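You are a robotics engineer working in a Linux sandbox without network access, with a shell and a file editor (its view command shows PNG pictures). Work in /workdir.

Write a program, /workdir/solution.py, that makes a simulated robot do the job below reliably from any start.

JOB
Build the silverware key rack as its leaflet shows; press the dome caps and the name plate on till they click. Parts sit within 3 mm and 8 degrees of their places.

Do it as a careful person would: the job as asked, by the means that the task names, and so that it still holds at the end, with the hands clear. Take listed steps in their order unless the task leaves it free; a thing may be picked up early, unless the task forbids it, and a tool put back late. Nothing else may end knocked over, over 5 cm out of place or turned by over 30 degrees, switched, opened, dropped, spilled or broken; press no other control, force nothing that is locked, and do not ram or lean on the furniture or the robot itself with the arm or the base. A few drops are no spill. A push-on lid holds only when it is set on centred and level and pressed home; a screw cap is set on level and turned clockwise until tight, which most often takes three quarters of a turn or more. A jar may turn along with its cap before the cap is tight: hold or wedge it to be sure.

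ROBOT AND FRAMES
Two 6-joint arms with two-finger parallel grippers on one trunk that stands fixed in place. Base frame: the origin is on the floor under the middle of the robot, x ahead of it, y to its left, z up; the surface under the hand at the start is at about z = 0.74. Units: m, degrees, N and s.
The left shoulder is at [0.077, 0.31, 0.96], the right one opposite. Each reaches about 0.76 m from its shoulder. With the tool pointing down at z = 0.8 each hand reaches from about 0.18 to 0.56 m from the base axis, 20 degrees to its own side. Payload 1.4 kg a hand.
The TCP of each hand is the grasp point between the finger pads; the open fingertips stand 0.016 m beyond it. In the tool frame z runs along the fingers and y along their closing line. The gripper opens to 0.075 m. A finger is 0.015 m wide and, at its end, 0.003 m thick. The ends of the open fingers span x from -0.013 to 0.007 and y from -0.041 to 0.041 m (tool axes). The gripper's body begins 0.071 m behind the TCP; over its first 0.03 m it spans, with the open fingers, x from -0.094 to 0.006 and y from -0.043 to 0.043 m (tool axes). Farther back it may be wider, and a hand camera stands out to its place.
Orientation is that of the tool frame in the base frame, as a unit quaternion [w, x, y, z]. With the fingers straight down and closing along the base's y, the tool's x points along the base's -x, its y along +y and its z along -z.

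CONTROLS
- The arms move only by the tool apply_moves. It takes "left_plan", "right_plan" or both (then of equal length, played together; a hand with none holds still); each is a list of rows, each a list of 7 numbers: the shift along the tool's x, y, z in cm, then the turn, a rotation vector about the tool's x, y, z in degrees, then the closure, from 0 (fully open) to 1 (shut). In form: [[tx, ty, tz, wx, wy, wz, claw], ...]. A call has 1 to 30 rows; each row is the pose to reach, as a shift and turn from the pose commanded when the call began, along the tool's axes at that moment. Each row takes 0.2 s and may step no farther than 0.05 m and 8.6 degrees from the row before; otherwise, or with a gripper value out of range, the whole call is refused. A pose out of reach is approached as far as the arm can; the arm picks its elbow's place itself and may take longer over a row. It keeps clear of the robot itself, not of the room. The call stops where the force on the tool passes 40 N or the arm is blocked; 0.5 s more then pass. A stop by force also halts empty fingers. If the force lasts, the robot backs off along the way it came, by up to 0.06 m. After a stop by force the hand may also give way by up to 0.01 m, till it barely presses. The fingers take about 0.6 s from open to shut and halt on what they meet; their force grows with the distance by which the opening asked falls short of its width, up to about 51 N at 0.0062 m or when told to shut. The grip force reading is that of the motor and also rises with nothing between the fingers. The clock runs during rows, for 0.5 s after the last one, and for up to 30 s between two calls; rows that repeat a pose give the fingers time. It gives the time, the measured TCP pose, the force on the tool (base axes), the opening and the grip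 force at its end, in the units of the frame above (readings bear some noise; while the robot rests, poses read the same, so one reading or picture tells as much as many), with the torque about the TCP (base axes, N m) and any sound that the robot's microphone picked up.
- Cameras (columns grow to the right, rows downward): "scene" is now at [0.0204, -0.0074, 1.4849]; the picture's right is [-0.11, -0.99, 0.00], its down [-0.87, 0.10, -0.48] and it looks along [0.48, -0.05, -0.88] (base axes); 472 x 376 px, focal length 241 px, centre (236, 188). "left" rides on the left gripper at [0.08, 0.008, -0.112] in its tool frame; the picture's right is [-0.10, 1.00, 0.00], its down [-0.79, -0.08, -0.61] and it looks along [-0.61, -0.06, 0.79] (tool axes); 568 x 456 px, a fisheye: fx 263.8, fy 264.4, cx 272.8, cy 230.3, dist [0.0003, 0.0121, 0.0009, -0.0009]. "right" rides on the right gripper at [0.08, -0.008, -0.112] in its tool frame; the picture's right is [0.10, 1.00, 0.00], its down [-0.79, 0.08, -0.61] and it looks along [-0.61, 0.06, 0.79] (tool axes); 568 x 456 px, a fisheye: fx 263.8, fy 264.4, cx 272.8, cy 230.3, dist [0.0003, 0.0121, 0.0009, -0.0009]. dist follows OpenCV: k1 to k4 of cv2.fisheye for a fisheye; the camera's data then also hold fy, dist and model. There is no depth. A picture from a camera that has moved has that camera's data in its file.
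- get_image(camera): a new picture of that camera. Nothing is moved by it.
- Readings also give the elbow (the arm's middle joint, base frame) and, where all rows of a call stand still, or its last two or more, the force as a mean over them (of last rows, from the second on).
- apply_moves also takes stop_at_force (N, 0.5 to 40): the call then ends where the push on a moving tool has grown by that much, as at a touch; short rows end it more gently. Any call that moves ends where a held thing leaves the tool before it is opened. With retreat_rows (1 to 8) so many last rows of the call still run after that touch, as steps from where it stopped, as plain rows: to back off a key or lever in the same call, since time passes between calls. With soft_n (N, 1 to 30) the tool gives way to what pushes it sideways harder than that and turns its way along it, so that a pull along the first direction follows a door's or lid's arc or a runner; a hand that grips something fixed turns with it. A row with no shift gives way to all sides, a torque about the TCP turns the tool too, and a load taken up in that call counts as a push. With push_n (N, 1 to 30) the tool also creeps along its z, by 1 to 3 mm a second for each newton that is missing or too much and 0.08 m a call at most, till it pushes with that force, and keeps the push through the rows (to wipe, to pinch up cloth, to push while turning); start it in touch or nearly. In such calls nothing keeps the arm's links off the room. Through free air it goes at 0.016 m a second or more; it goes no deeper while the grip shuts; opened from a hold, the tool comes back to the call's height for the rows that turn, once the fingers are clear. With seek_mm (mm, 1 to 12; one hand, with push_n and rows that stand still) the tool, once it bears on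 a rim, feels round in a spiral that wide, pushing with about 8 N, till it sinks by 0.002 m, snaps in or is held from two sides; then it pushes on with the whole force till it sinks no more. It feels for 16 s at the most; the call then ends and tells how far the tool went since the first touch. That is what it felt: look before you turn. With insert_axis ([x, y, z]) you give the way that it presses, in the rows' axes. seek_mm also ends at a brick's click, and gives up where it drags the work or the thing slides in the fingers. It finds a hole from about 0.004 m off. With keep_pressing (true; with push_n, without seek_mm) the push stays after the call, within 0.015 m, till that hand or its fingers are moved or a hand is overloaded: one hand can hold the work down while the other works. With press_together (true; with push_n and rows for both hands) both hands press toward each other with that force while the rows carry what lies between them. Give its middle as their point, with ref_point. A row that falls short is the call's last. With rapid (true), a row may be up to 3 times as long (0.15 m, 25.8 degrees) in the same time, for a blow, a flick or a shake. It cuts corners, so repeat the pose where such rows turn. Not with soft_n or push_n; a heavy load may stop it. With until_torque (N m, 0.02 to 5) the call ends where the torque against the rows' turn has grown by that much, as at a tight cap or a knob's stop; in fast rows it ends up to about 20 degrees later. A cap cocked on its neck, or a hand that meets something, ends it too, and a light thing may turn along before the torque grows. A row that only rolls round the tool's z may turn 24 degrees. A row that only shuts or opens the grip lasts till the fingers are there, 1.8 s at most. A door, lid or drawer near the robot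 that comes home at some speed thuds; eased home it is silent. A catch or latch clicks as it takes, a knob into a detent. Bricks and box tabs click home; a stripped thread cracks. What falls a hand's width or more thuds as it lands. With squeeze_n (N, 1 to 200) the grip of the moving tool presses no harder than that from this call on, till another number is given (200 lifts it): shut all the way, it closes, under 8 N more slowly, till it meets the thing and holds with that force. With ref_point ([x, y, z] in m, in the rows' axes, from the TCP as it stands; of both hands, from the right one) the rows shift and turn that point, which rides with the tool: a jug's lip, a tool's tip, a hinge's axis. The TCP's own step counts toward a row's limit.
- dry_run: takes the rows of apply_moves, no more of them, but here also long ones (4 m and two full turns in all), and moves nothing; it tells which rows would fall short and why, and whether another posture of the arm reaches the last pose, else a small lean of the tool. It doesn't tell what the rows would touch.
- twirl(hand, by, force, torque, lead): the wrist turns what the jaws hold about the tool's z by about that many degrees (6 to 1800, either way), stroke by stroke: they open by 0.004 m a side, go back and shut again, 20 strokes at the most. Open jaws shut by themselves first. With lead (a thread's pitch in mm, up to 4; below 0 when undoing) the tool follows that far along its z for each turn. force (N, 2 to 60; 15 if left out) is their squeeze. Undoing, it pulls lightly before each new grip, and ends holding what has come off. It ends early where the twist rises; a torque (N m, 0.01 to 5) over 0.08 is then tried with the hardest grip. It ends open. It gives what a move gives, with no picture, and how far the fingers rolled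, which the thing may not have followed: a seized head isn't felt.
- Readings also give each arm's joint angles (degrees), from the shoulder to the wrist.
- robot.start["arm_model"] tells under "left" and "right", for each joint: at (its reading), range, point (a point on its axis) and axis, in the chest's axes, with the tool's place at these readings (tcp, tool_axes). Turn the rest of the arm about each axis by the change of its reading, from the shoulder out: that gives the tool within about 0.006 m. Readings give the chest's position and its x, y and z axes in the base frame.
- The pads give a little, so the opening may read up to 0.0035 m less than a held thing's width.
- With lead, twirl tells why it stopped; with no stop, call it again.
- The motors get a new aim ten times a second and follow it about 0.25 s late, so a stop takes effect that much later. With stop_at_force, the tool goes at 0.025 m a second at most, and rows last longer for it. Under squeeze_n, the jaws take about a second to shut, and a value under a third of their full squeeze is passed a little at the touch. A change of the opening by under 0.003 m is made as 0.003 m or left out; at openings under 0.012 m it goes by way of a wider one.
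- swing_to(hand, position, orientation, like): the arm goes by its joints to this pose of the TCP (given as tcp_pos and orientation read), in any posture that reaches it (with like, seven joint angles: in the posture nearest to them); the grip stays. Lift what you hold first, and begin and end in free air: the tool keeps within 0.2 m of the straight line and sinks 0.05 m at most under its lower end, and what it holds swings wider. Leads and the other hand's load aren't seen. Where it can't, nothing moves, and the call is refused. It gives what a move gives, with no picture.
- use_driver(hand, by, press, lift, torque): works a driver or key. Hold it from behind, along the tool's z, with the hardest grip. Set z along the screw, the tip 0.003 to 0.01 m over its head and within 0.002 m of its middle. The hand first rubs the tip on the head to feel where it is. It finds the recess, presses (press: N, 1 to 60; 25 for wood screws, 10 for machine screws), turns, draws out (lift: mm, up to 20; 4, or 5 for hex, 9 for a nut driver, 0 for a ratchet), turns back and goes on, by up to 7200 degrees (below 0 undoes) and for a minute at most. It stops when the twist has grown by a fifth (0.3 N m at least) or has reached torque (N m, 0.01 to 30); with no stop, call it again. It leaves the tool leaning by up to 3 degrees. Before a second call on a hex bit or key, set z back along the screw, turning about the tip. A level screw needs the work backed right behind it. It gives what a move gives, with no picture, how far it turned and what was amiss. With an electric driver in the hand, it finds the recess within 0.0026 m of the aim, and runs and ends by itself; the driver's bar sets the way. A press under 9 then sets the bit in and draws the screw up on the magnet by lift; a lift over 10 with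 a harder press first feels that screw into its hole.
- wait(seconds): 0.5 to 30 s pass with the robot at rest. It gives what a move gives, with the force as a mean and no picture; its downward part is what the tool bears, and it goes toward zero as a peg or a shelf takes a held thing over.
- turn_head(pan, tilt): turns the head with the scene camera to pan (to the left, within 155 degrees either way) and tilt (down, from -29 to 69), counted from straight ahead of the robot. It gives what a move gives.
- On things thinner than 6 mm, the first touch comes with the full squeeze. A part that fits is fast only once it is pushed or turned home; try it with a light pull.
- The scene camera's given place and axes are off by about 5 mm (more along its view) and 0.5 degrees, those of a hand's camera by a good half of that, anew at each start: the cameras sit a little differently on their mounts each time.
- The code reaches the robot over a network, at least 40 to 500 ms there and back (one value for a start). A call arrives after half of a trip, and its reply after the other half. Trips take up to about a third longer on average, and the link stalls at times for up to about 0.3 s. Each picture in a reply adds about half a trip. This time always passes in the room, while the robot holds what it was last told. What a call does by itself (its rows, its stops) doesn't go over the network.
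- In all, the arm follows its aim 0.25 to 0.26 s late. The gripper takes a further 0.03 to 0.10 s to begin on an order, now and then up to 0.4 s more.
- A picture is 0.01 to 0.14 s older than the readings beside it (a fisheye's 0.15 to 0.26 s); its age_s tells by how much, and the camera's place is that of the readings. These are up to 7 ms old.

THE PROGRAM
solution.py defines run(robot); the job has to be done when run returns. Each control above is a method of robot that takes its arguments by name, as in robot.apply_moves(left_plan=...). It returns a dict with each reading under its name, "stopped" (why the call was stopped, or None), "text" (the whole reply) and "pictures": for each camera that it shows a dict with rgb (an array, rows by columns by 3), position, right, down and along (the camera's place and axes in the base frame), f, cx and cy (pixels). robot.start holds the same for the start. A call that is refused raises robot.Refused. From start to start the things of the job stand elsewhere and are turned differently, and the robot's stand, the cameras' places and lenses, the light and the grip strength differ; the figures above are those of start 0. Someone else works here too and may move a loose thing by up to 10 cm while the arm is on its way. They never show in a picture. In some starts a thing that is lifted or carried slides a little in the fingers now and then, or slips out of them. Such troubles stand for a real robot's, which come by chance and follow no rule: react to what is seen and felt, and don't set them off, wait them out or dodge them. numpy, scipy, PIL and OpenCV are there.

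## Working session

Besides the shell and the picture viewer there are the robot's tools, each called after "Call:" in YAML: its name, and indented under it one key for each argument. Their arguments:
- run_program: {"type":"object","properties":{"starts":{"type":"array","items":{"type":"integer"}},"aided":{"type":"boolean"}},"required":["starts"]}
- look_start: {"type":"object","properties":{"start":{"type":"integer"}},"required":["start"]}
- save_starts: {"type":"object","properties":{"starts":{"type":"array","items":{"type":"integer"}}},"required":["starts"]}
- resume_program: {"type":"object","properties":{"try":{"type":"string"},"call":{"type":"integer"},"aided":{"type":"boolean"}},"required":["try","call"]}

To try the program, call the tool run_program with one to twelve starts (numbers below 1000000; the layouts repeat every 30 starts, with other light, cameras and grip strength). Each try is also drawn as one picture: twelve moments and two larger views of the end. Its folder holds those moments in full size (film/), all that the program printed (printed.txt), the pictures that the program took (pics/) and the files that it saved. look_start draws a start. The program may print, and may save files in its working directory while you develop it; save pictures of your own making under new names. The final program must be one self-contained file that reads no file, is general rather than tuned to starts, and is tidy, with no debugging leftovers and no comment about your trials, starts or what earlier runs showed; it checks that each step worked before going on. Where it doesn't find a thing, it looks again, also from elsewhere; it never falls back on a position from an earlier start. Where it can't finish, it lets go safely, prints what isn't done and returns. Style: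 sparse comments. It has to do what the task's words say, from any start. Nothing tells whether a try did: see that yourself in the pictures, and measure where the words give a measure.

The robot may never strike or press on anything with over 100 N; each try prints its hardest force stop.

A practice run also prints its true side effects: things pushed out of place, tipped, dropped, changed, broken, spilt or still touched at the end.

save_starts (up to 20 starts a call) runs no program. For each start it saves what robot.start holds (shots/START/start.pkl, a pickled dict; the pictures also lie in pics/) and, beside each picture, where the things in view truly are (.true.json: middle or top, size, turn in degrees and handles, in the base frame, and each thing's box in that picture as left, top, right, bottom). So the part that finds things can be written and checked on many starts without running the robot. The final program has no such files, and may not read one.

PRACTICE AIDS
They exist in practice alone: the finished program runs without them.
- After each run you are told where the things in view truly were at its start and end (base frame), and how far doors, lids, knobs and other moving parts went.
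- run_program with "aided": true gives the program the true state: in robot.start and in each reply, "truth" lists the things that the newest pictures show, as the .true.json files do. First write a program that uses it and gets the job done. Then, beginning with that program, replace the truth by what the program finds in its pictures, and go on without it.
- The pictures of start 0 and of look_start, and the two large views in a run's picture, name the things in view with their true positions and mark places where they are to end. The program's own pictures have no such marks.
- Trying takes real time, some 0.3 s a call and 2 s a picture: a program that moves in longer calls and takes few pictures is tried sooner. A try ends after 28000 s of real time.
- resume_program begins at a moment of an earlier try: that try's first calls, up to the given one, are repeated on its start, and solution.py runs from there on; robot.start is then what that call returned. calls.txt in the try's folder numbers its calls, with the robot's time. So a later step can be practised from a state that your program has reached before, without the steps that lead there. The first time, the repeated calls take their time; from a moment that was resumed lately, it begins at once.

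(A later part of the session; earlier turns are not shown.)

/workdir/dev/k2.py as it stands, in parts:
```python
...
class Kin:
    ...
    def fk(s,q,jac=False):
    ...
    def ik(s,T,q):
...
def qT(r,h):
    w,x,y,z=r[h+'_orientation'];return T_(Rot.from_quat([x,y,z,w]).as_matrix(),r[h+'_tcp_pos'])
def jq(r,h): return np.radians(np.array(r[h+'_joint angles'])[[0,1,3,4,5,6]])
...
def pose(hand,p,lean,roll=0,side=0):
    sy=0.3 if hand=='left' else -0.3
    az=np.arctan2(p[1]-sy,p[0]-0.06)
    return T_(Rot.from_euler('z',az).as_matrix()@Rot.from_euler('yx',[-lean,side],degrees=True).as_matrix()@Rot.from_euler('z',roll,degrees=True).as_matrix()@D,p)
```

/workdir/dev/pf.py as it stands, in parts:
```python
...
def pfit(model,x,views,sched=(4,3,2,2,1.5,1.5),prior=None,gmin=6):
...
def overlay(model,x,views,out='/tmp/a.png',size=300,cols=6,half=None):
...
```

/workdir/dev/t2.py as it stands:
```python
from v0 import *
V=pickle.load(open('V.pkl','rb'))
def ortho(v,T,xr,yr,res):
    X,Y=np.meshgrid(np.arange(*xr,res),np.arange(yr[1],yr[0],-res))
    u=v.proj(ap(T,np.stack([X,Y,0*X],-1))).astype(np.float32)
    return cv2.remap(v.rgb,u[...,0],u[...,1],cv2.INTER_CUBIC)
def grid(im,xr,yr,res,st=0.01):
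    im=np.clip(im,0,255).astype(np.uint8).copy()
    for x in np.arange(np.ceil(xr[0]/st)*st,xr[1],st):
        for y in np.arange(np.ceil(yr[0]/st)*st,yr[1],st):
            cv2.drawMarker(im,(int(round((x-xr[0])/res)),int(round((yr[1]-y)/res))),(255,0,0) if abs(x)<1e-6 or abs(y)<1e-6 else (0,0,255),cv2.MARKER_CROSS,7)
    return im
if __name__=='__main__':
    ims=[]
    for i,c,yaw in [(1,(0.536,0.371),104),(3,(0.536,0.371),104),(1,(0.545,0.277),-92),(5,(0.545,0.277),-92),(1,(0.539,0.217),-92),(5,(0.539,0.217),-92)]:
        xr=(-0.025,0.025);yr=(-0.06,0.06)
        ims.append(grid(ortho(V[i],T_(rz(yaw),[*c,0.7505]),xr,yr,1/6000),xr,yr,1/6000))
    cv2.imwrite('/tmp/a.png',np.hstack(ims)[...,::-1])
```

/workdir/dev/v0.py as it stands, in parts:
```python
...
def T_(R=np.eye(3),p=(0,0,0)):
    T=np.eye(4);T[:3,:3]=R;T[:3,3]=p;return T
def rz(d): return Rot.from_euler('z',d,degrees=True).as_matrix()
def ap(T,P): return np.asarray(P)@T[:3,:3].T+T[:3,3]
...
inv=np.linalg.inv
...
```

View /tmp/a.png

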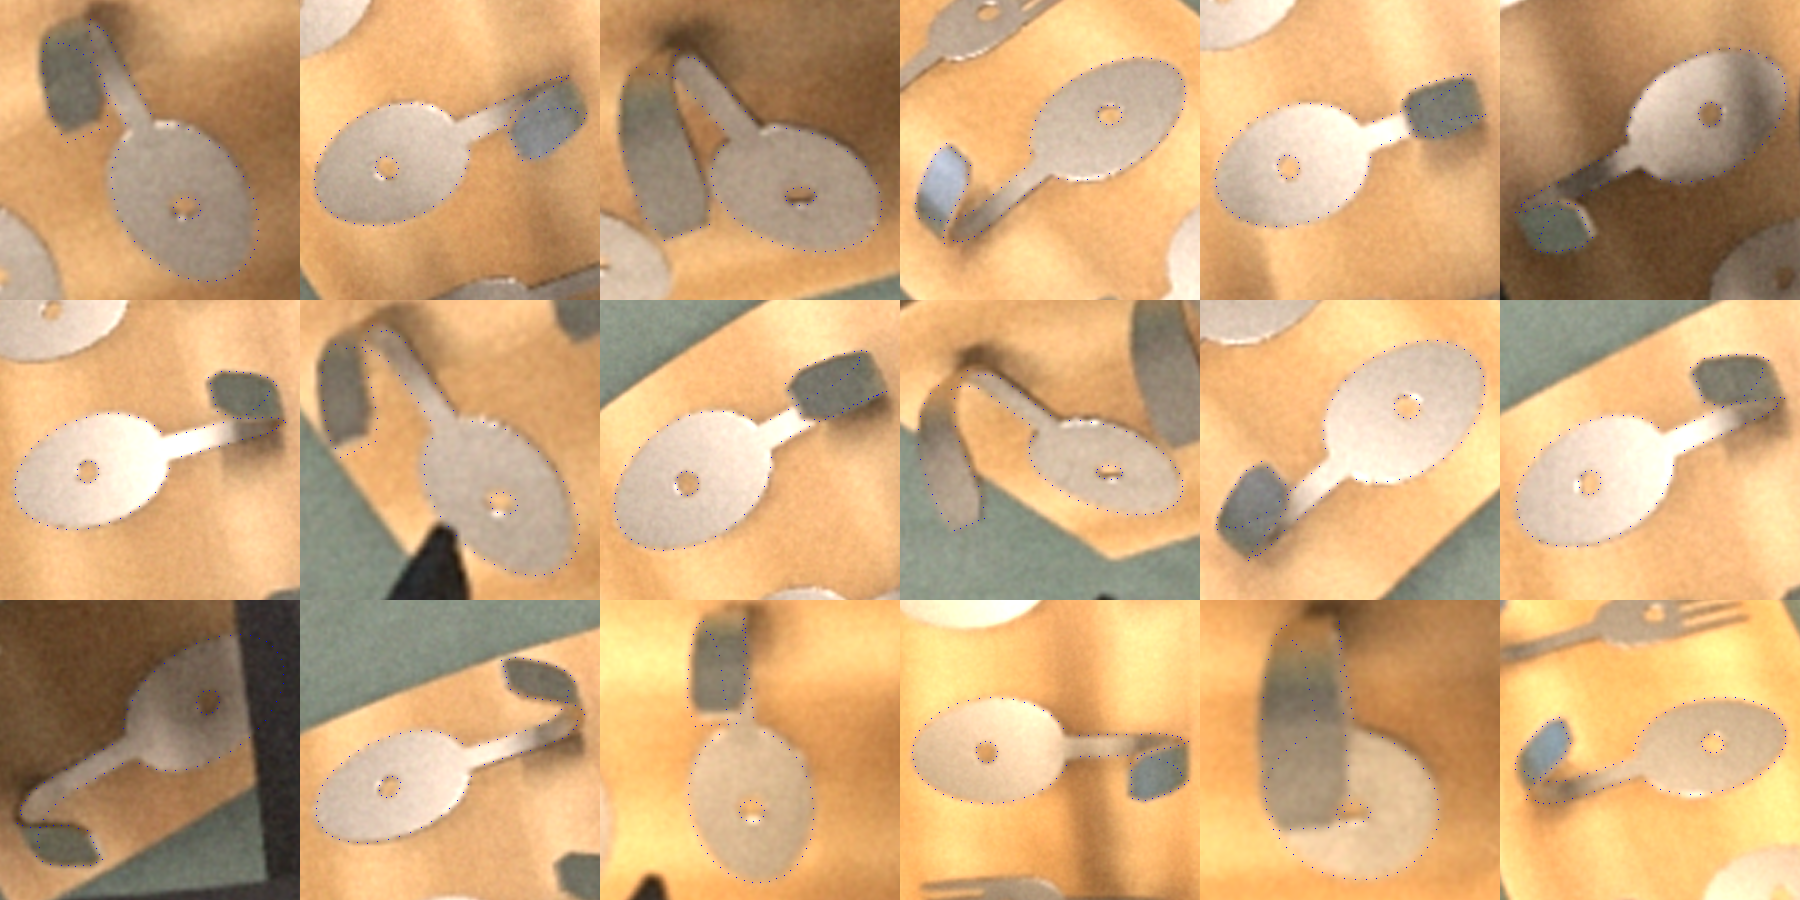

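```bash
cd /workdir/dev
cat > t8.py <<'EOF'
from pf import *
V4=pickle.load(open('V4.pkl','rb'));V10=pickle.load(open('V10.pkl','rb'))
# fork
items=[(V4,(0.529,0.282),-81),(V10,(0.543,0.267),-96),(V10,(0.549,0.327),-96)]
views=[];own=[]
for j,(V,c,y) in enumerate(items):
    for i in (0,1,2,3,8,9): views.append(V[i]);own.append(j)
NP=11
def model(x,k,v):
    a,b,yc,rh,pitch,yr,yt,w0,w1,w2,_=x[:NP]; j=own[k]; d=x[NP+3*j:NP+3*j+3];t=2.3
    V,c,y=items[j]; T=T_(rz(y),[*c,0.748])@T_(rz(d[2]),[d[0]/1e3,0.0165+d[1]/1e3,0])
    P=[];D=[]
    an=np.radians(np.r_[np.arange(180,246,8),np.arange(296,361,8)]); P.append(np.c_[a*np.cos(an),yc+b*np.sin(an),an*0+t]);D.append(np.c_[-a*np.sin(an),b*np.cos(an),an*0]/20)
    an=np.radians(np.arange(0,360,30)); P.append(np.c_[rh*np.cos(an),rh*np.sin(an),an*0+t]);D.append(-np.c_[-np.sin(an),np.cos(an),an*0])
    ys=np.linspace(-26,-46,6)
    for s in(-1,1): P.append(np.c_[ys*0+s*3.6,ys,ys*0+t]);D.append(np.tile([0,s,0],(6,1)))
    ys=np.linspace(0,5,3)
    for s in(-1,1): P.append(np.c_[ys*0+s*a,ys,ys*0+t]);D.append(np.tile([0,s,0],(3,1)))
    ys=np.linspace(11,29,6);hw=np.interp(ys,[11,20,29],[w0,w1,w2])
    for xx in (-1.5,-.5,.5,1.5):
        for s in(-1,1): P.append(np.c_[xx*pitch+s*hw,ys,ys*0+t]);D.append(np.tile([0,s,0],(6,1)))
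        P.append([[xx*pitch,yt,t]]);D.append([[-1,0,0]])
    for xx in (-1,0,1): P.append([[xx*pitch,yr,t]]);D.append([[-1,0,0]])
    P=np.vstack(P);D=np.vstack(D)
    return ap(T,P/1e3),D@T[:3,:3].T,np.ones(len(P))
x=np.r_[13.3,18,-4,3.7,7.1,8,33,2.6,2.3,1.4,0,np.zeros(9)]
x=pfit(model,x,views,(3,2,2,1.5,1.5))
print(dict(zip('a,b,yc,rh,pitch,yr,yt,w0,w1,w2'.split(','),x.round(2).tolist())),x[NP:])
overlay(model,x,views[:6],'/tmp/a1.png')
# pins
views=[V[i] for V in (V4,V10) for i in range(18,30)];Ts=[T_(rz(-93),[0.465,-0.063,0.758])]*12+[T_(rz(-93),[0.465,-0.085,0.758])]*12
def cyl(c,r,h,eye):
    a0=np.arctan2(eye[1]-c[1],eye[0]-c[0]);an=a0+np.radians(np.arange(0,360,45))
    P=[np.c_[c[0]+r*np.cos(an),c[1]+r*np.sin(an),an*0+h]];D=[np.c_[-np.sin(an),np.cos(an),an*0]];W=[(np.cos(an-a0)<0.1)*1.]
    for s in(-1,1):
        a=a0+s*np.pi/2;P.append([[c[0]+r*np.cos(a),c[1]+r*np.sin(a),z*h] for z in(0.3,0.6)]);D.append([[0,0,1]]*2);W.append([1,1])
    return np.vstack(P),np.vstack(D),np.concatenate(W)
def model(x,k,v):
    p,ys,rs,hs,g,yg,rg,hg,xp,yp,rp,hp=x;T=Ts[k];eye=ap(inv(T),v.T[:3,3])*1e3;o=[]
    for i in(-1.5,-.5,.5,1.5):
        o.append(cyl((i*p,ys),rs,hs,eye))
        for s in(-1,1):o.append(cyl((i*p+s*g,yg),rg,hg,eye))
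    for s in(-1,1):o.append(cyl((s*xp,yp),rp,hp,eye))
    P,D,W=[np.concatenate(z) for z in zip(*o)]
    return ap(T,P/1e3),D@T[:3,:3].T,W
x=pfit(model,[70,-5,2.7,7.5,6.5,-45,1.5,6,48,47,1.8,4],views,(3,2,2,1.5,1.5),gmin=3)
print(dict(zip('p,ys,rs,hs,g,yg,rg,hg,xp,yp,rp,hp'.split(','),x.round(2).tolist())))
def one(i0): return lambda xx,k,v: [z[i0*12:i0*12+12] for z in model(xx,k,v)]
overlay(one(6),x,views[:12],'/tmp/a2.png',150,12,12);overlay(one(7),x,views[:12],'/tmp/a3.png',150,12,12);overlay(one(13),x,views[:12],'/tmp/a4.png',150,12,12)
# cap
items=[(V4,(0.548,-0.254,0.748),0,(78,81,82)),(V4,(0.546,-0.463,0.74),0,(78,81,82)),(V4,(0.589,-0.244,0.74),0,(78,81)),(V4,(0.417,-0.432,0.754),1,(78,79,80,81,82))]
views=[];own=[]
for j,it in enumerate(items):
    for i in it[3]: views.append(it[0][i]);own.append(j)
def model(x,k,v):
    r,hc,hd=x[:3];j=own[k];_,c,fl,_=items[j];T=T_(np.diag([1,-1,-1]) if fl else np.eye(3),np.array(c)+np.r_[x[3+2*j:5+2*j],0]/1e3)
    eye=ap(inv(T),v.T[:3,3])*1e3;w=eye-[0,0,7];w/=np.linalg.norm(w)
    e1=np.cross(w,[0,0,1]);e1/=np.linalg.norm(e1);e2=np.cross(w,e1);an=np.radians(np.arange(5,360,10));N=np.cos(an)[:,None]*e1+np.sin(an)[:,None]*e2
    A=np.array([r,r,hd]);top=N*A*A/np.linalg.norm(N*A,axis=1)[:,None]+[0,0,hc];b=N*[1,1,0];b=b*r/np.linalg.norm(b,axis=1)[:,None]
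    P=np.where(N[:,2:]>0,top,b);D=np.cross(w,N)
    return ap(T,P/1e3),D@T[:3,:3].T,np.ones(len(P))
x=pfit(model,np.r_[9,10,4,np.zeros(8)],views,(4,3,2,2,1.5),gmin=3);print(x)
overlay(model,x,views[:12],'/tmp/a5.png',150,12)
from t2 import ortho,grid
ims=[]
for V,i in((V4,81),(V4,82),(V10,81)):
    xr=(-0.06,0.06);yr=(-0.03,0.03);ims.append(grid(ortho(V[i],T_(rz(-90),[0.545,-0.35,0.764]),xr,yr,1/5000),xr,yr,1/5000)[:300,:600,::-1])
cv2.imwrite('/tmp/a.png',np.vstack([cv2.imread(f'/tmp/a{i}.png') for i in range(1,6)]+[np.hstack(ims)]))
EOF
python3 t8.py
```

```text
med 0.22548998241779827
{'a': 12.96, 'b': 16.15, 'yc': -6.69, 'rh': 3.54, 'pitch': 7.24, 'yr': 8.72, 'yt': 33.36, 'w0': 2.16, 'w1': 1.97, 'w2': 1.51} [-0.44 -0.26 -0.06  0.31 -0.24  0.05  0.55 -0.06 -0.2 ]
med 0.5517817004708547
{'p': 70.31, 'ys': -6.08, 'rs': 2.04, 'hs': 7.38, 'g': 6.29, 'yg': -44.95, 'rg': 0.78, 'hg': 3.61, 'xp': 47.7, 'yp': 46.74, 'rp': 1.21, 'hp': 3.38}
med 0.38796072646472624
[ 8.55 11.11  0.85  0.17  0.34 -0.65 -0.29  0.    0.   -1.76 -0.63]
```

View /tmp/a.png

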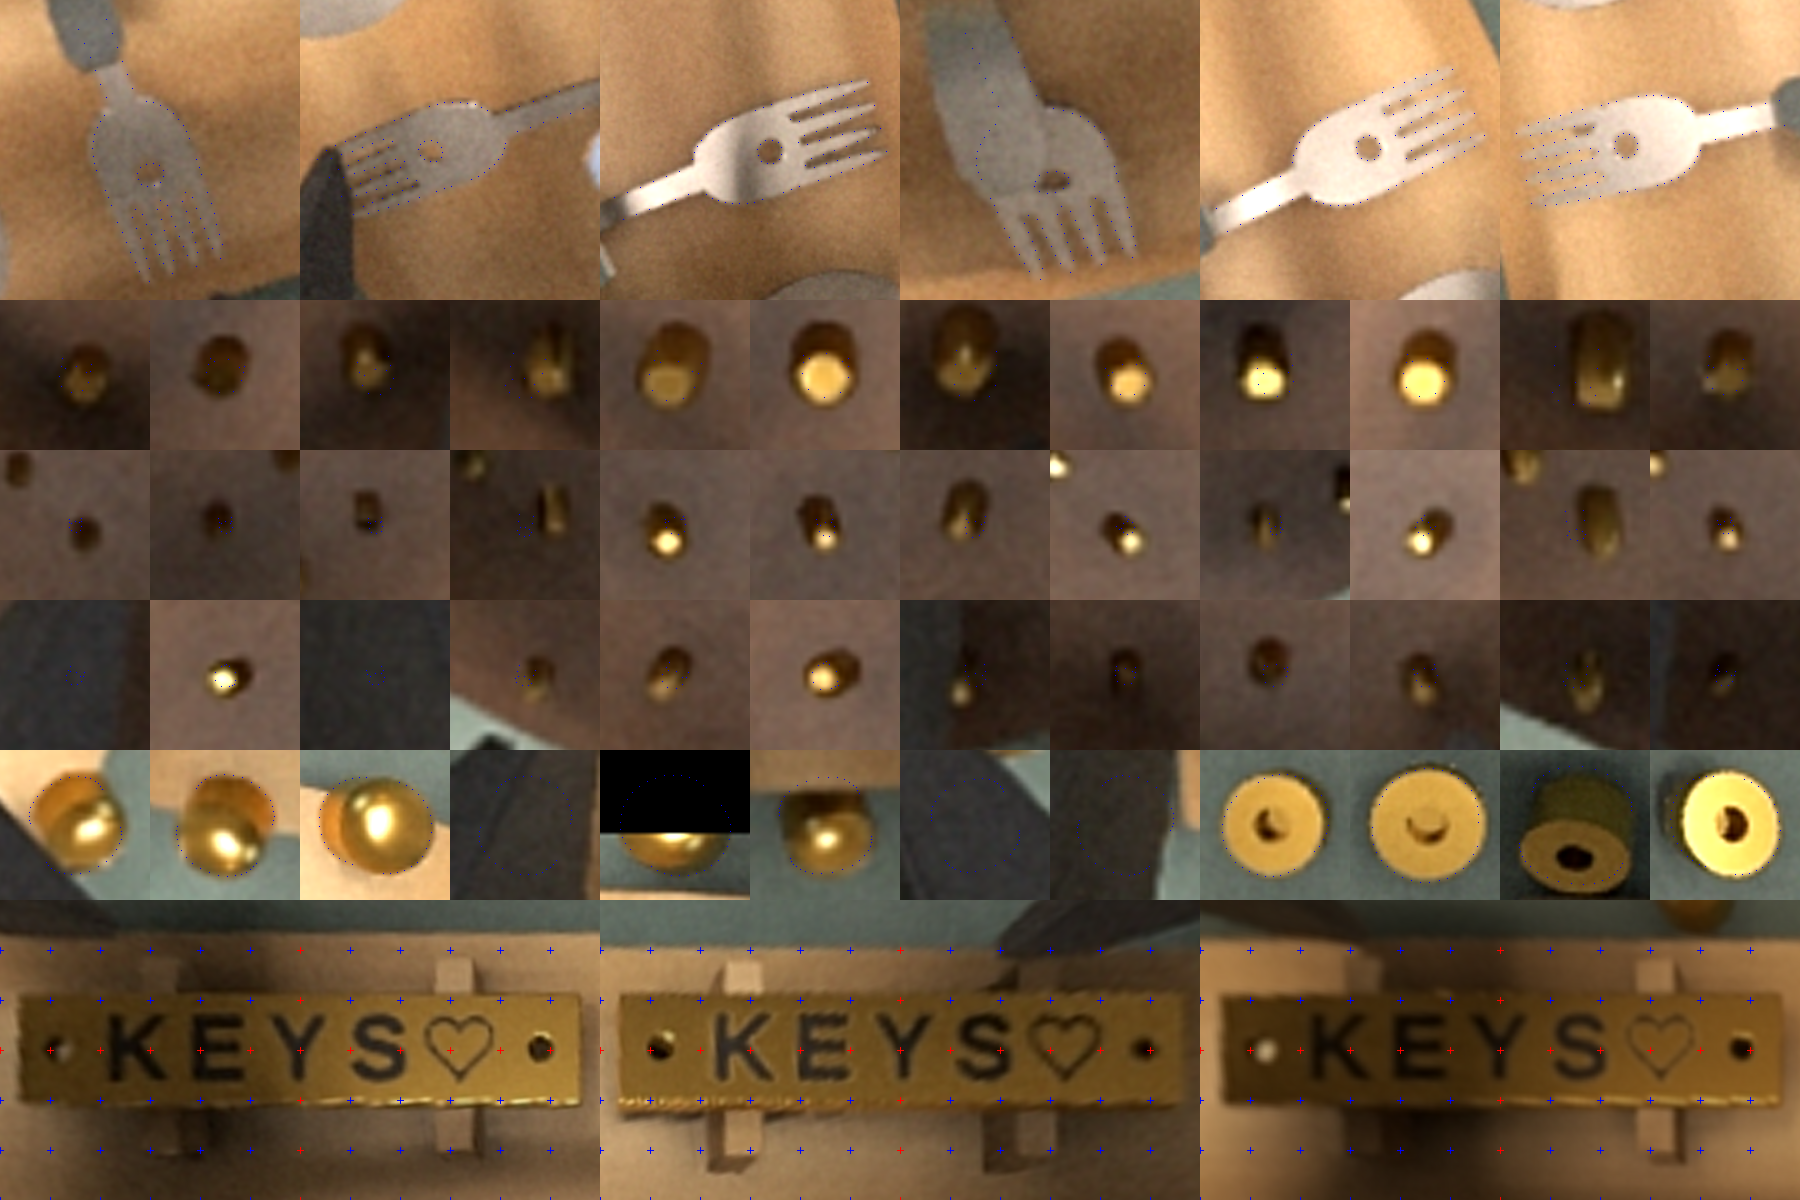

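```bash
cd /workdir
cat > solution.py <<'EOF'
import sys; sys.path.insert(0,'/workdir/dev')
from k2 import *
import pickle
def quat(R):
    x,y,z,w=Rot.from_matrix(R).as_quat(); return [w,x,y,z]
def run(robot):
    log=[];h='right'
    K=Kin(robot.start['arm_model'][h],np.array([0,0,.96]))
    C=pose(h,[0.33,-0.03,0.82],0)
    def sync():
        r=robot.swing_to(hand=h,position=list(C[:3,3]),orientation=quat(C[:3,:3])); r=robot.wait(seconds=0.6)
        return K.ik(C,jq(r,h))[0]
    qc=sync()
    def go(qs,tag):
        nonlocal qc
        A=inv(K.fk(qc));rows=[]
        for q in qs:
            d=A@K.fk(q);rows.append([*(d[:3,3]*100),*Rot.from_matrix(d[:3,:3]).as_rotvec(degrees=True),0])
        r=robot.apply_moves(right_plan=rows);qc=qs[-1].copy()
        r.pop('pictures',None);r['qc']=qc.copy();r['tag']=tag;log.append(r)
    for j,band in enumerate([0.4,1.7,1.3,1.0,0.7,0.8]):
        e=np.radians(np.eye(6)[j]); q0=qc.copy()
        for a in (2.0,-1.7,1.4,-1.2,1.0,-0.8,0.6,-0.4,0.2): go([q0+a*np.radians([0.4,1.7,1.3,1.0,0.7,0.8])]*2,('dither',j))
        go([q0]*2,('dither',j))
        st=0.05 if j==0 else 0.1
        n=int((band+0.8*band)/st)
        for i in range(n): go([qc+st*e]*2,('up',j))
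        for i in range(2*n): go([qc-st*e]*2,('down',j))
        for i in range(n): go([qc+st*e]*2,('up',j))
        for a in (0.6,0.8,1.0,1.2,1.4,1.6,1.8,2.0,-0.6,-0.8,-1.0,-1.2,-1.4,-1.6,-1.8,-2.0):
            go([qc+a*band*e,qc.copy(),qc.copy()],('pulse',j,a*band))
    pickle.dump(log,open('log.pkl','wb'))
EOF
```

```text
(no output)
```

Call:
run_program:
  starts: [1,3]

```text
start 1: the program crashed; ended at 5 s after 4 calls; force stops 0; side effects: none; picture: runs/006_start1/film.png
truly, at the start (base frame, m): key rack plank middle [0.51, -0.01, 0.749], turned -86.0 degrees; spoon hook middle [0.513, 0.304, 0.769], turned -85.0 degrees; fork hook middle [0.565, 0.412, 0.769], turned -88.0 degrees; fork hook middle [0.511, 0.364, 0.769], turned -85.0 degrees; spoon hook middle [0.518, 0.244, 0.769], turned -85.0 degrees; dome cap middle [0.463, -0.229, 0.755], turned -171.0 degrees; dome cap middle [0.468, -0.354, 0.755], turned -92.0 degrees; dome cap middle [0.519, -0.395, 0.755], turned 132.0 degrees; dome cap middle [0.561, -0.406, 0.755], turned 71.0 degrees; name plate middle [0.536, -0.312, 0.762], turned -84.0 degrees; trim board middle [0.501, -0.315, 0.75], turned -84.0 degrees; hook board middle [0.514, 0.334, 0.744], turned -85.0 degrees
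truly, at the end (base frame, m): key rack plank middle [0.51, -0.01, 0.749], turned -86.0 degrees; spoon hook middle [0.513, 0.304, 0.769], turned -85.0 degrees; fork hook middle [0.565, 0.412, 0.769], turned -88.0 degrees; fork hook middle [0.511, 0.364, 0.769], turned -85.0 degrees; spoon hook middle [0.518, 0.244, 0.769], turned -85.0 degrees; dome cap middle [0.463, -0.229, 0.755], turned -171.0 degrees; dome cap middle [0.468, -0.354, 0.755], turned -92.0 degrees; dome cap middle [0.519, -0.395, 0.755], turned 132.0 degrees; dome cap middle [0.561, -0.406, 0.755], turned 71.0 degrees; name plate middle [0.536, -0.312, 0.762], turned -84.0 degrees; trim board middle [0.501, -0.315, 0.75], turned -84.0 degrees; hook board middle [0.514, 0.334, 0.744], turned -85.0 degrees; key rack leaflet middle [0.763, -0.006, 0.873], turned -82.0 degrees
Traceback (most recent call last):
  File "solution.py", line 23, in run
    for a in (2.0,-1.7,1.4,-1.2,1.0,-0.8,0.6,-0.4,0.2): go([q0+a*np.radians([0.4,1.7,1.3,1.0,0.7,0.8])]*2,('dither',j))
                                                        ~~^^^^^^^^^^^^^^^^^^^^^^^^^^^^^^^^^^^^^^^^^^^^^^^^^^^^^^^^^^^^^
  File "solution.py", line 19, in go
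    r=robot.apply_moves(right_plan=rows);qc=qs[-1].copy()
Refused: row 1 steps farther than a row can; nothing moved

start 3: the program crashed; ended at 4 s after 4 calls; force stops 0; side effects: none; picture: runs/006_start3/film.png
truly, at the start (base frame, m): key rack plank middle [0.462, 0.039, 0.749], turned -25.0 degrees; spoon hook middle [0.516, 0.309, 0.769], turned -94.0 degrees; fork hook middle [0.527, 0.428, 0.769], turned -94.0 degrees; fork hook middle [0.523, 0.368, 0.769], turned -94.0 degrees; spoon hook middle [0.513, 0.249, 0.769], turned -94.0 degrees; dome cap middle [0.5, -0.14, 0.751], turned 31.0 degrees; dome cap middle [0.573, -0.154, 0.755], turned 54.0 degrees; dome cap middle [0.435, -0.327, 0.751], turned 1.0 degrees; dome cap middle [0.587, -0.204, 0.747], turned 73.0 degrees; name plate middle [0.545, -0.25, 0.762], turned -90.0 degrees; trim board middle [0.51, -0.25, 0.75], turned -90.0 degrees; hook board middle [0.522, 0.338, 0.744], turned -94.0 degrees
truly, at the end (base frame, m): key rack plank middle [0.462, 0.039, 0.749], turned -25.0 degrees; spoon hook middle [0.516, 0.309, 0.769], turned -94.0 degrees; fork hook middle [0.527, 0.428, 0.769], turned -94.0 degrees; fork hook middle [0.523, 0.368, 0.769], turned -94.0 degrees; spoon hook middle [0.513, 0.249, 0.769], turned -94.0 degrees; dome cap middle [0.5, -0.14, 0.751], turned 31.0 degrees; dome cap middle [0.573, -0.154, 0.755], turned 54.0 degrees; dome cap middle [0.435, -0.327, 0.751], turned 1.0 degrees; dome cap middle [0.587, -0.204, 0.747], turned 73.0 degrees; name plate middle [0.545, -0.25, 0.762], turned -90.0 degrees; trim board middle [0.51, -0.25, 0.75], turned -90.0 degrees; hook board middle [0.522, 0.338, 0.744], turned -94.0 degrees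; key rack leaflet middle [0.765, -0.009, 0.873], turned -84.0 degrees
Traceback (most recent call last):
  File "solution.py", line 23, in run
    for a in (2.0,-1.7,1.4,-1.2,1.0,-0.8,0.6,-0.4,0.2): go([q0+a*np.radians([0.4,1.7,1.3,1.0,0.7,0.8])]*2,('dither',j))
                                                        ~~^^^^^^^^^^^^^^^^^^^^^^^^^^^^^^^^^^^^^^^^^^^^^^^^^^^^^^^^^^^^^
  File "solution.py", line 19, in go
    r=robot.apply_moves(right_plan=rows);qc=qs[-1].copy()
Refused: row 1 steps farther than a row can; nothing moved
```

```bash
cd /workdir; sed -i 's/for a in (2.0,-1.7,1.4,-1.2,1.0,-0.8,0.6,-0.4,0.2): go(\[q0+a\*np.radians(\[0.4,1.7,1.3,1.0,0.7,0.8\])\]\*2/for a in (1.6,-1.4,1.2,-1.0,0.8,-0.6,0.4): go([q0]+[q0+a*np.radians([0.4,1.7,-1.3,1.0,0.7,0.8])]*2/' solution.py; grep -n dither solution.py
```

```text
23:        for a in (1.6,-1.4,1.2,-1.0,0.8,-0.6,0.4): go([q0]+[q0+a*np.radians([0.4,1.7,-1.3,1.0,0.7,0.8])]*2,('dither',j))
24:        go([q0]*2,('dither',j))
```

Call:
run_program:
  starts: [1,3]
  aided: true

```text
start 1: the program ran to its end; ended at 728 s after 590 calls; force stops 0; side effects: none; picture: runs/007_start1/film.png
truly, at the start (base frame, m): key rack plank middle [0.51, -0.01, 0.749], turned -86.0 degrees; spoon hook middle [0.513, 0.304, 0.769], turned -85.0 degrees; fork hook middle [0.565, 0.412, 0.769], turned -88.0 degrees; fork hook middle [0.511, 0.364, 0.769], turned -85.0 degrees; spoon hook middle [0.518, 0.244, 0.769], turned -85.0 degrees; dome cap middle [0.463, -0.229, 0.755], turned -171.0 degrees; dome cap middle [0.468, -0.354, 0.755], turned -92.0 degrees; dome cap middle [0.519, -0.395, 0.755], turned 132.0 degrees; dome cap middle [0.561, -0.406, 0.755], turned 71.0 degrees; name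 plate middle [0.536, -0.312, 0.762], turned -84.0 degrees; trim board middle [0.501, -0.315, 0.75], turned -84.0 degrees; hook board middle [0.514, 0.334, 0.744], turned -85.0 degrees
truly, at the end (base frame, m): key rack plank middle [0.51, -0.01, 0.749], turned -86.0 degrees; spoon hook middle [0.513, 0.304, 0.769], turned -85.0 degrees; fork hook middle [0.565, 0.412, 0.769], turned -88.0 degrees; fork hook middle [0.511, 0.364, 0.769], turned -85.0 degrees; spoon hook middle [0.518, 0.244, 0.769], turned -85.0 degrees; dome cap middle [0.463, -0.229, 0.755], turned -171.0 degrees; dome cap middle [0.468, -0.354, 0.755], turned -92.0 degrees; dome cap middle [0.519, -0.395, 0.755], turned 132.0 degrees; dome cap middle [0.561, -0.406, 0.755], turned 71.0 degrees; name plate middle [0.536, -0.312, 0.762], turned -84.0 degrees; trim board middle [0.501, -0.315, 0.75], turned -84.0 degrees; hook board middle [0.514, 0.334, 0.744], turned -85.0 degrees; key rack leaflet middle [0.763, -0.006, 0.873], turned -82.0 degrees

start 3: the program ran to its end; ended at 607 s after 590 calls; force stops 0; side effects: none; picture: runs/007_start3/film.png
truly, at the start (base frame, m): key rack plank middle [0.462, 0.039, 0.749], turned -25.0 degrees; spoon hook middle [0.516, 0.309, 0.769], turned -94.0 degrees; fork hook middle [0.527, 0.428, 0.769], turned -94.0 degrees; fork hook middle [0.523, 0.368, 0.769], turned -94.0 degrees; spoon hook middle [0.513, 0.249, 0.769], turned -94.0 degrees; dome cap middle [0.5, -0.14, 0.751], turned 31.0 degrees; dome cap middle [0.573, -0.154, 0.755], turned 54.0 degrees; dome cap middle [0.435, -0.327, 0.751], turned 1.0 degrees; dome cap middle [0.587, -0.204, 0.747], turned 73.0 degrees; name plate middle [0.545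, -0.25, 0.762], turned -90.0 degrees; trim board middle [0.51, -0.25, 0.75], turned -90.0 degrees; hook board middle [0.522, 0.338, 0.744], turned -94.0 degrees
truly, at the end (base frame, m): key rack plank middle [0.462, 0.039, 0.749], turned -25.0 degrees; spoon hook middle [0.516, 0.309, 0.769], turned -94.0 degrees; fork hook middle [0.527, 0.428, 0.769], turned -94.0 degrees; fork hook middle [0.523, 0.368, 0.769], turned -94.0 degrees; spoon hook middle [0.513, 0.249, 0.769], turned -94.0 degrees; dome cap middle [0.5, -0.14, 0.751], turned 31.0 degrees; dome cap middle [0.573, -0.154, 0.755], turned 54.0 degrees; dome cap middle [0.435, -0.327, 0.751], turned 1.0 degrees; dome cap middle [0.587, -0.204, 0.747], turned 73.0 degrees; name plate middle [0.545, -0.25, 0.762], turned -90.0 degrees; trim board middle [0.51, -0.25, 0.75], turned -90.0 degrees; hook board middle [0.522, 0.338, 0.744], turned -94.0 degrees; key rack leaflet middle [0.765, -0.009, 0.873], turned -84.0 degrees
```

```bash
cd /workdir/dev; python3 -c "import matplotlib; print(matplotlib.__version__)"; cat > t9.py <<'EOF'
from k2 import *
import pickle,sys,cv2
np.set_printoptions(suppress=True,linewidth=220,precision=2)
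im=np.full((900,1800,3),255,np.uint8)
for row,st in enumerate((1,3)):
  log=pickle.load(open(f'../runs/007_start{st}/log.pkl','rb'));h='right'
  s=pickle.load(open(f'../shots/{st}/start.pkl','rb'));K=Kin(s['arm_model'][h],np.array([0,0,.96]))
  E=[];Tau=[]
  for r in log:
    q=jq(r,h);T,J,_=K.fk(q,True);M=qT(r,h)
    A=np.vstack([J[:3]/1e-4,J[3:]/1e-3,np.eye(6)/7e-4]);b=np.r_[(M[:3,3]-T[:3,3])/1e-4,Rot.from_matrix(M[:3,:3]@T[:3,:3].T).as_rotvec()/1e-3,np.zeros(6)]
    r['q']=q+np.linalg.lstsq(A,b,rcond=None)[0]
    E.append(r['qc']-r['q']);Tau.append(J.T@np.r_[r[h+'_wrist_force'],r[h+'_moment']])
  E=np.degrees(E);Tau=np.array(Tau)
  for j in range(6):
    c=np.polyfit(E[:,j],Tau[:,j],1);print('j',j,'Nm/deg',c,'kp',c[0]*57.3,'noise deg',(np.std(np.polyval(c,E[:,j])-Tau[:,j])/abs(c[0])).round(2),'after dither',np.degrees([r['qc']-r['q'] for r in log if r['tag']==('dither',j)][-1]))
    L=[r for r in log if r['tag'][1]==j and r['tag'][0] in('up','down')]
    x=np.degrees([r['qc'][j] for r in L]);y=np.degrees([r['q'][j] for r in L]);y-=x.mean();x-=x.mean();sc=140/np.abs(x).max()
    o=np.array([150+300*j,225+450*row]);P=(np.c_[x,-y]*sc+o).astype(np.int32)
    for g in np.arange(-3,3.1,0.5):
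        if abs(g*sc)<145: cv2.line(im,(int(o[0]+g*sc),o[1]-145),(int(o[0]+g*sc),o[1]+145),(220,220,220));cv2.line(im,(o[0]-145,int(o[1]+g*sc)),(o[0]+145,int(o[1]+g*sc)),(220,220,220))
    cv2.line(im,(o[0]-140,o[1]+140),(o[0]+140,o[1]-140),(0,200,0))
    cv2.polylines(im,[P],False,(200,0,0));[cv2.circle(im,tuple(map(int,p)),2,(0,0,255),-1) for p in P]
    ii=[i for i,r in enumerate(log) if r['tag'][:2]==('pulse',j)]
    print('   peak e',np.array([E[i-1,j]+log[i]['tag'][2] for i in ii]),'\n   moved ',np.degrees([log[i]['q'][j]-log[i-1]['q'][j] for i in ii]))
cv2.imwrite('/tmp/a.png',im)
EOF
python3 t9.py
```

```text
j 0 Nm/deg [-0.18  0.01] kp -10.151636235557747 noise deg 1.11 after dither [ 0.04  0.18 -0.32  0.05  0.1  -0.2 ]
   peak e [ 0.44  0.43  0.52  0.59  0.66  0.74  0.74  0.93 -0.17 -0.2  -0.3  -0.38 -0.46 -0.54 -0.63 -0.71] 
   moved  [ 0.09 -0.01  0.01  0.02 -0.    0.08 -0.11  0.06 -0.05  0.02  0.    0.   -0.01  0.02  0.    0.  ]
j 1 Nm/deg [0.19 0.12] kp 10.68737099198676 noise deg 2.19 after dither [ 0.03  0.05 -0.14  0.06  0.21  0.12]
   peak e [ 2.32  2.17  2.19  2.26  2.33  2.38  2.62  2.92 -2.11 -2.21 -2.46 -2.6  -2.55 -2.65 -2.73 -2.88] 
   moved  [ 0.49  0.32  0.26  0.27  0.28  0.1   0.05  0.6  -0.24 -0.09 -0.2  -0.39 -0.24 -0.25 -0.19 -0.21]
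j 2 Nm/deg [-1.79 -0.08] kp -102.85173809154297 noise deg 0.43 after dither [-0.06  0.06 -0.18  0.1  -0.09 -0.08]
   peak e [ 1.2   0.79  1.07  1.28  1.56  1.48  1.36  2.03 -2.14 -1.8  -1.72 -1.54 -1.5  -1.88 -2.2  -2.13] 
   moved  [ 0.67 -0.02  0.05 -0.02  0.34  0.38 -0.41  0.78 -0.6  -0.34 -0.44 -0.29  0.12  0.06 -0.33 -0.05]
j 3 Nm/deg [0.63 0.02] kp 36.237707714456974 noise deg 1.13 after dither [ 0.01 -0.14 -0.05  0.06  0.01  0.11]
   peak e [ 1.1   0.81  0.93  0.92  1.12  1.55  1.64  1.74 -1.25 -0.55 -0.78 -0.84 -0.97 -1.17 -1.36 -1.57] 
   moved  [ 0.49  0.08  0.21  0.   -0.23  0.11  0.1   0.39 -0.9   0.02 -0.14 -0.07  0.   -0.01  0.01 -0.19]
j 4 Nm/deg [-0.03 -0.01] kp -1.568138538815115 noise deg 3.17 after dither [-0.02 -0.07 -0.17  0.14  0.09 -0.  ]
   peak e [ 0.65  0.78  0.91  1.05  1.2   1.33  1.48  1.61 -0.59 -0.77 -0.87 -1.02 -1.17 -1.3  -1.45 -1.29] 
   moved  [ 0.01  0.01  0.01 -0.01  0.01 -0.02  0.01  0.38  0.04 -0.04  0.01  0.01 -0.01  0.01 -0.3  -0.01]
j 5 Nm/deg [-0.11  0.01] kp -6.247436088716488 noise deg 0.31 after dither [ 0.03 -0.   -0.3  -0.09  0.09  0.08]
   peak e [ 1.29  1.13  1.    1.16  1.21  1.18  1.34  1.49 -0.79 -0.83 -0.88 -0.96 -1.03 -1.07 -1.13 -1.2 ] 
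   moved  [ 0.32  0.29 -0.    0.11  0.19  0.    0.    0.2  -0.11 -0.11 -0.08 -0.09 -0.12 -0.1  -0.09 -0.13]
j 0 Nm/deg [-0.47  0.  ] kp -26.923257133887372 noise deg 0.42 after dither [ 0.02 -0.08 -0.14 -0.11  0.1   0.01]
   peak e [ 0.34  0.38  0.46  0.54  0.59  0.65  0.76  0.84 -0.2  -0.22 -0.3  -0.38 -0.52 -0.6  -0.61 -0.67] 
   moved  [ 0.05  0.   -0.    0.03  0.02 -0.03  0.    0.   -0.06  0.   -0.01  0.07  0.   -0.08 -0.02  0.08]
j 1 Nm/deg [0.17 0.15] kp 9.609327631296992 noise deg 2.39 after dither [-0.02 -0.2  -0.09 -0.04  0.11 -0.  ]
   peak e [ 2.2   1.8   2.11  2.4   2.55  2.42  2.61  2.73 -1.96 -2.   -2.2  -2.49 -2.74 -3.   -3.22 -2.97] 
   moved  [ 0.74  0.04  0.05  0.19  0.46  0.15  0.22  0.27 -0.3  -0.14 -0.04 -0.09 -0.08 -0.12 -0.59 -0.39]
j 2 Nm/deg [-1.87 -0.09] kp -107.38573698550091 noise deg 0.38 after dither [ 0.02 -0.06 -0.27  0.05 -0.02 -0.09]
   peak e [ 1.15  0.89  1.15  1.18  1.16  1.28  1.66  1.93 -1.48 -1.71 -1.81 -1.71 -1.96 -1.96 -2.09 -2.07] 
   moved  [ 0.52  0.    0.23  0.28  0.14 -0.12 -0.01  0.02 -0.02 -0.16 -0.35 -0.02 -0.26 -0.13 -0.28  0.  ]
j 3 Nm/deg [0.55 0.05] kp 31.770208332335645 noise deg 1.21 after dither [ 0.02 -0.11 -0.37  0.07 -0.11 -0.09]
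   peak e [ 1.56  1.2   1.3   1.33  1.5   1.54  1.7   1.76 -1.01 -0.96 -1.07 -1.33 -1.18 -1.26 -1.3  -1.4 ] 
   moved  [ 0.55  0.1   0.17  0.03  0.16  0.03  0.15  0.17 -0.25 -0.09  0.07 -0.36 -0.11 -0.17 -0.09 -0.03]
j 4 Nm/deg [-0.01  0.  ] kp -0.5329683681763444 noise deg 9.78 after dither [ 0.11  0.01 -0.4   0.14 -0.02  0.01]
   peak e [ 0.7   0.79  0.92  0.92  1.06  1.12  1.24  1.32 -0.5  -0.65 -0.79 -0.92 -1.05 -1.2  -1.34 -1.47] 
   moved  [ 0.05  0.01  0.14  0.    0.08  0.02  0.06 -0.    0.01  0.   -0.01 -0.01  0.01 -0.   -0.01 -0.39]
j 5 Nm/deg [-0.11 -0.  ] kp -6.30740789458142 noise deg 0.31 after dither [-0.01  0.16 -0.24  0.28  0.    0.12]
   peak e [ 1.28  1.24  1.1   1.07  1.24  1.28  1.42  1.39 -0.77 -0.89 -1.   -1.06 -1.04 -1.09 -1.25 -1.31] 
   moved  [ 0.21  0.3   0.19 -0.    0.11  0.03  0.19  0.08 -0.04 -0.04 -0.1  -0.18 -0.11  0.   -0.1  -0.11]Traceback (most recent call last):
  File "<string>", line 1, in <module>
    import matplotlib; print(matplotlib.__version__)
    ^^^^^^^^^^^^^^^^^
ModuleNotFoundError: No module named 'matplotlib'
```

View /tmp/a.png

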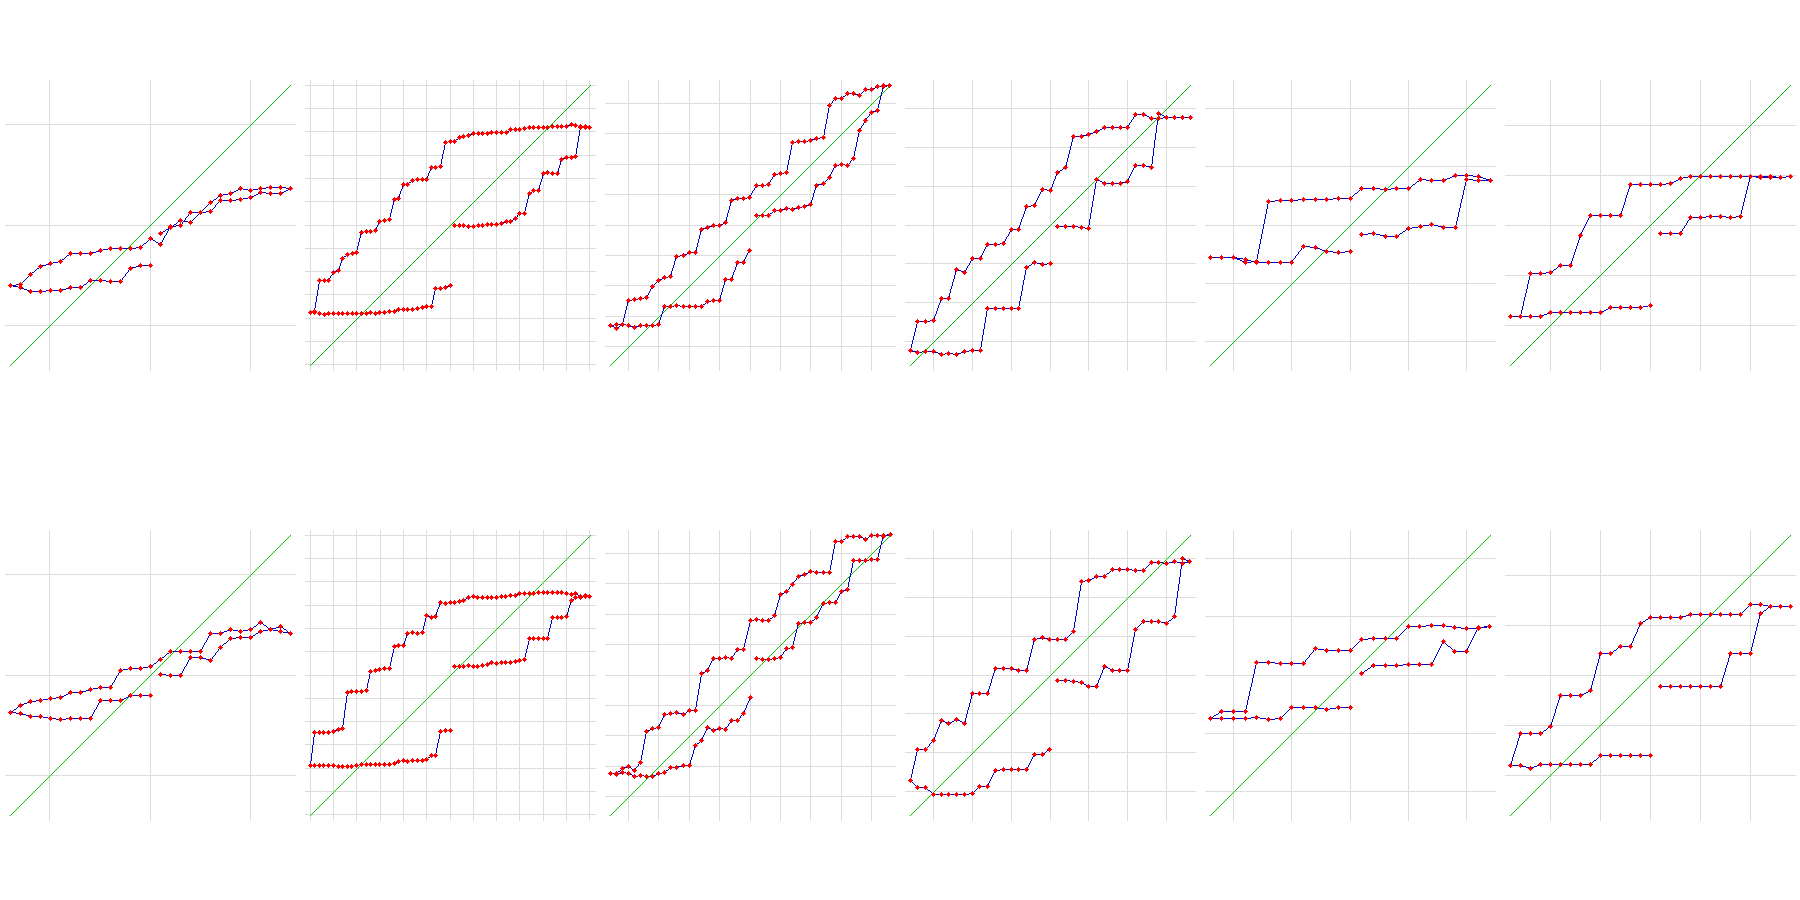

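```bash
cd /workdir; cat > solution.py <<'EOF'
import sys; sys.path.insert(0,'/workdir/dev')
from k2 import *
import pickle
np.set_printoptions(suppress=True,linewidth=220,precision=2)
def quat(R):
    x,y,z,w=Rot.from_matrix(R).as_quat(); return [w,x,y,z]
B=np.radians([0.45,1.6,-0.9,0.8,0.7,0.7])
def run(robot):
    rng=np.random.default_rng(0);res={}
    for h,p in (('right',[0.33,-0.03,0.82]),('left',[0.34,0.08,0.82])):
        K=Kin(robot.start['arm_model'][h],np.array([0,0,.96]))
        C=pose(h,p,0,40)
        r=robot.swing_to(hand=h,position=list(C[:3,3]),orientation=quat(C[:3,:3])); r=robot.wait(seconds=0.6)
        qc=K.ik(C,jq(r,h))[0]
        def go(qs):
            nonlocal qc
            A=inv(K.fk(qc));rows=[]
            for q in qs:
                d=A@K.fk(q);rows.append([*(d[:3,3]*100),*Rot.from_matrix(d[:3,:3]).as_rotvec(degrees=True),0])
            r=robot.apply_moves(**{h+'_plan':rows});qc=qs[-1].copy()
            return r
        alt=lambda a,b,n,rep=1:np.repeat(np.linspace(a,b,n)*(-1.)**np.arange(n),rep)
        S={'f2.0-0.9x12':alt(2.0,0.9,12),'f1.6-0.9x10':alt(1.6,0.9,10),'f2.4-0.8x20':alt(2.4,0.8,20),'s1.4-0.6x6':alt(1.4,0.6,6,2),'s1.2-0.6x10':alt(1.2,0.6,10,2),'f1.3x8':alt(1.3,1.3,8)}
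        for name,amp in S.items():
            for t in range(8):
                G=T_(p=rng.uniform(-0.004,0.004,3))@C; off=np.zeros(3);E=[]
                for it in range(3):
                    q=K.ik(T_(p=off)@G,qc)[0]
                    r=go([q+amp[0]*B/2]+[q+a*B for a in amp]+[q,q])
                    e=G[:3,3]-r[h+'_tcp_pos'];E.append(e*1e3);off+=0.6*e
                res.setdefault((h,name),[]).append(E)
            E=np.array(res[h,name]);print(h,name,'mean',E[:,0].mean(0),'rms',*np.sqrt((E**2).mean(0)))
        robot.swing_to(hand=h,position=[0.3,0.35 if h=='left' else -0.35,0.92],orientation=quat(D))
EOF
```

```text
(no output)
```

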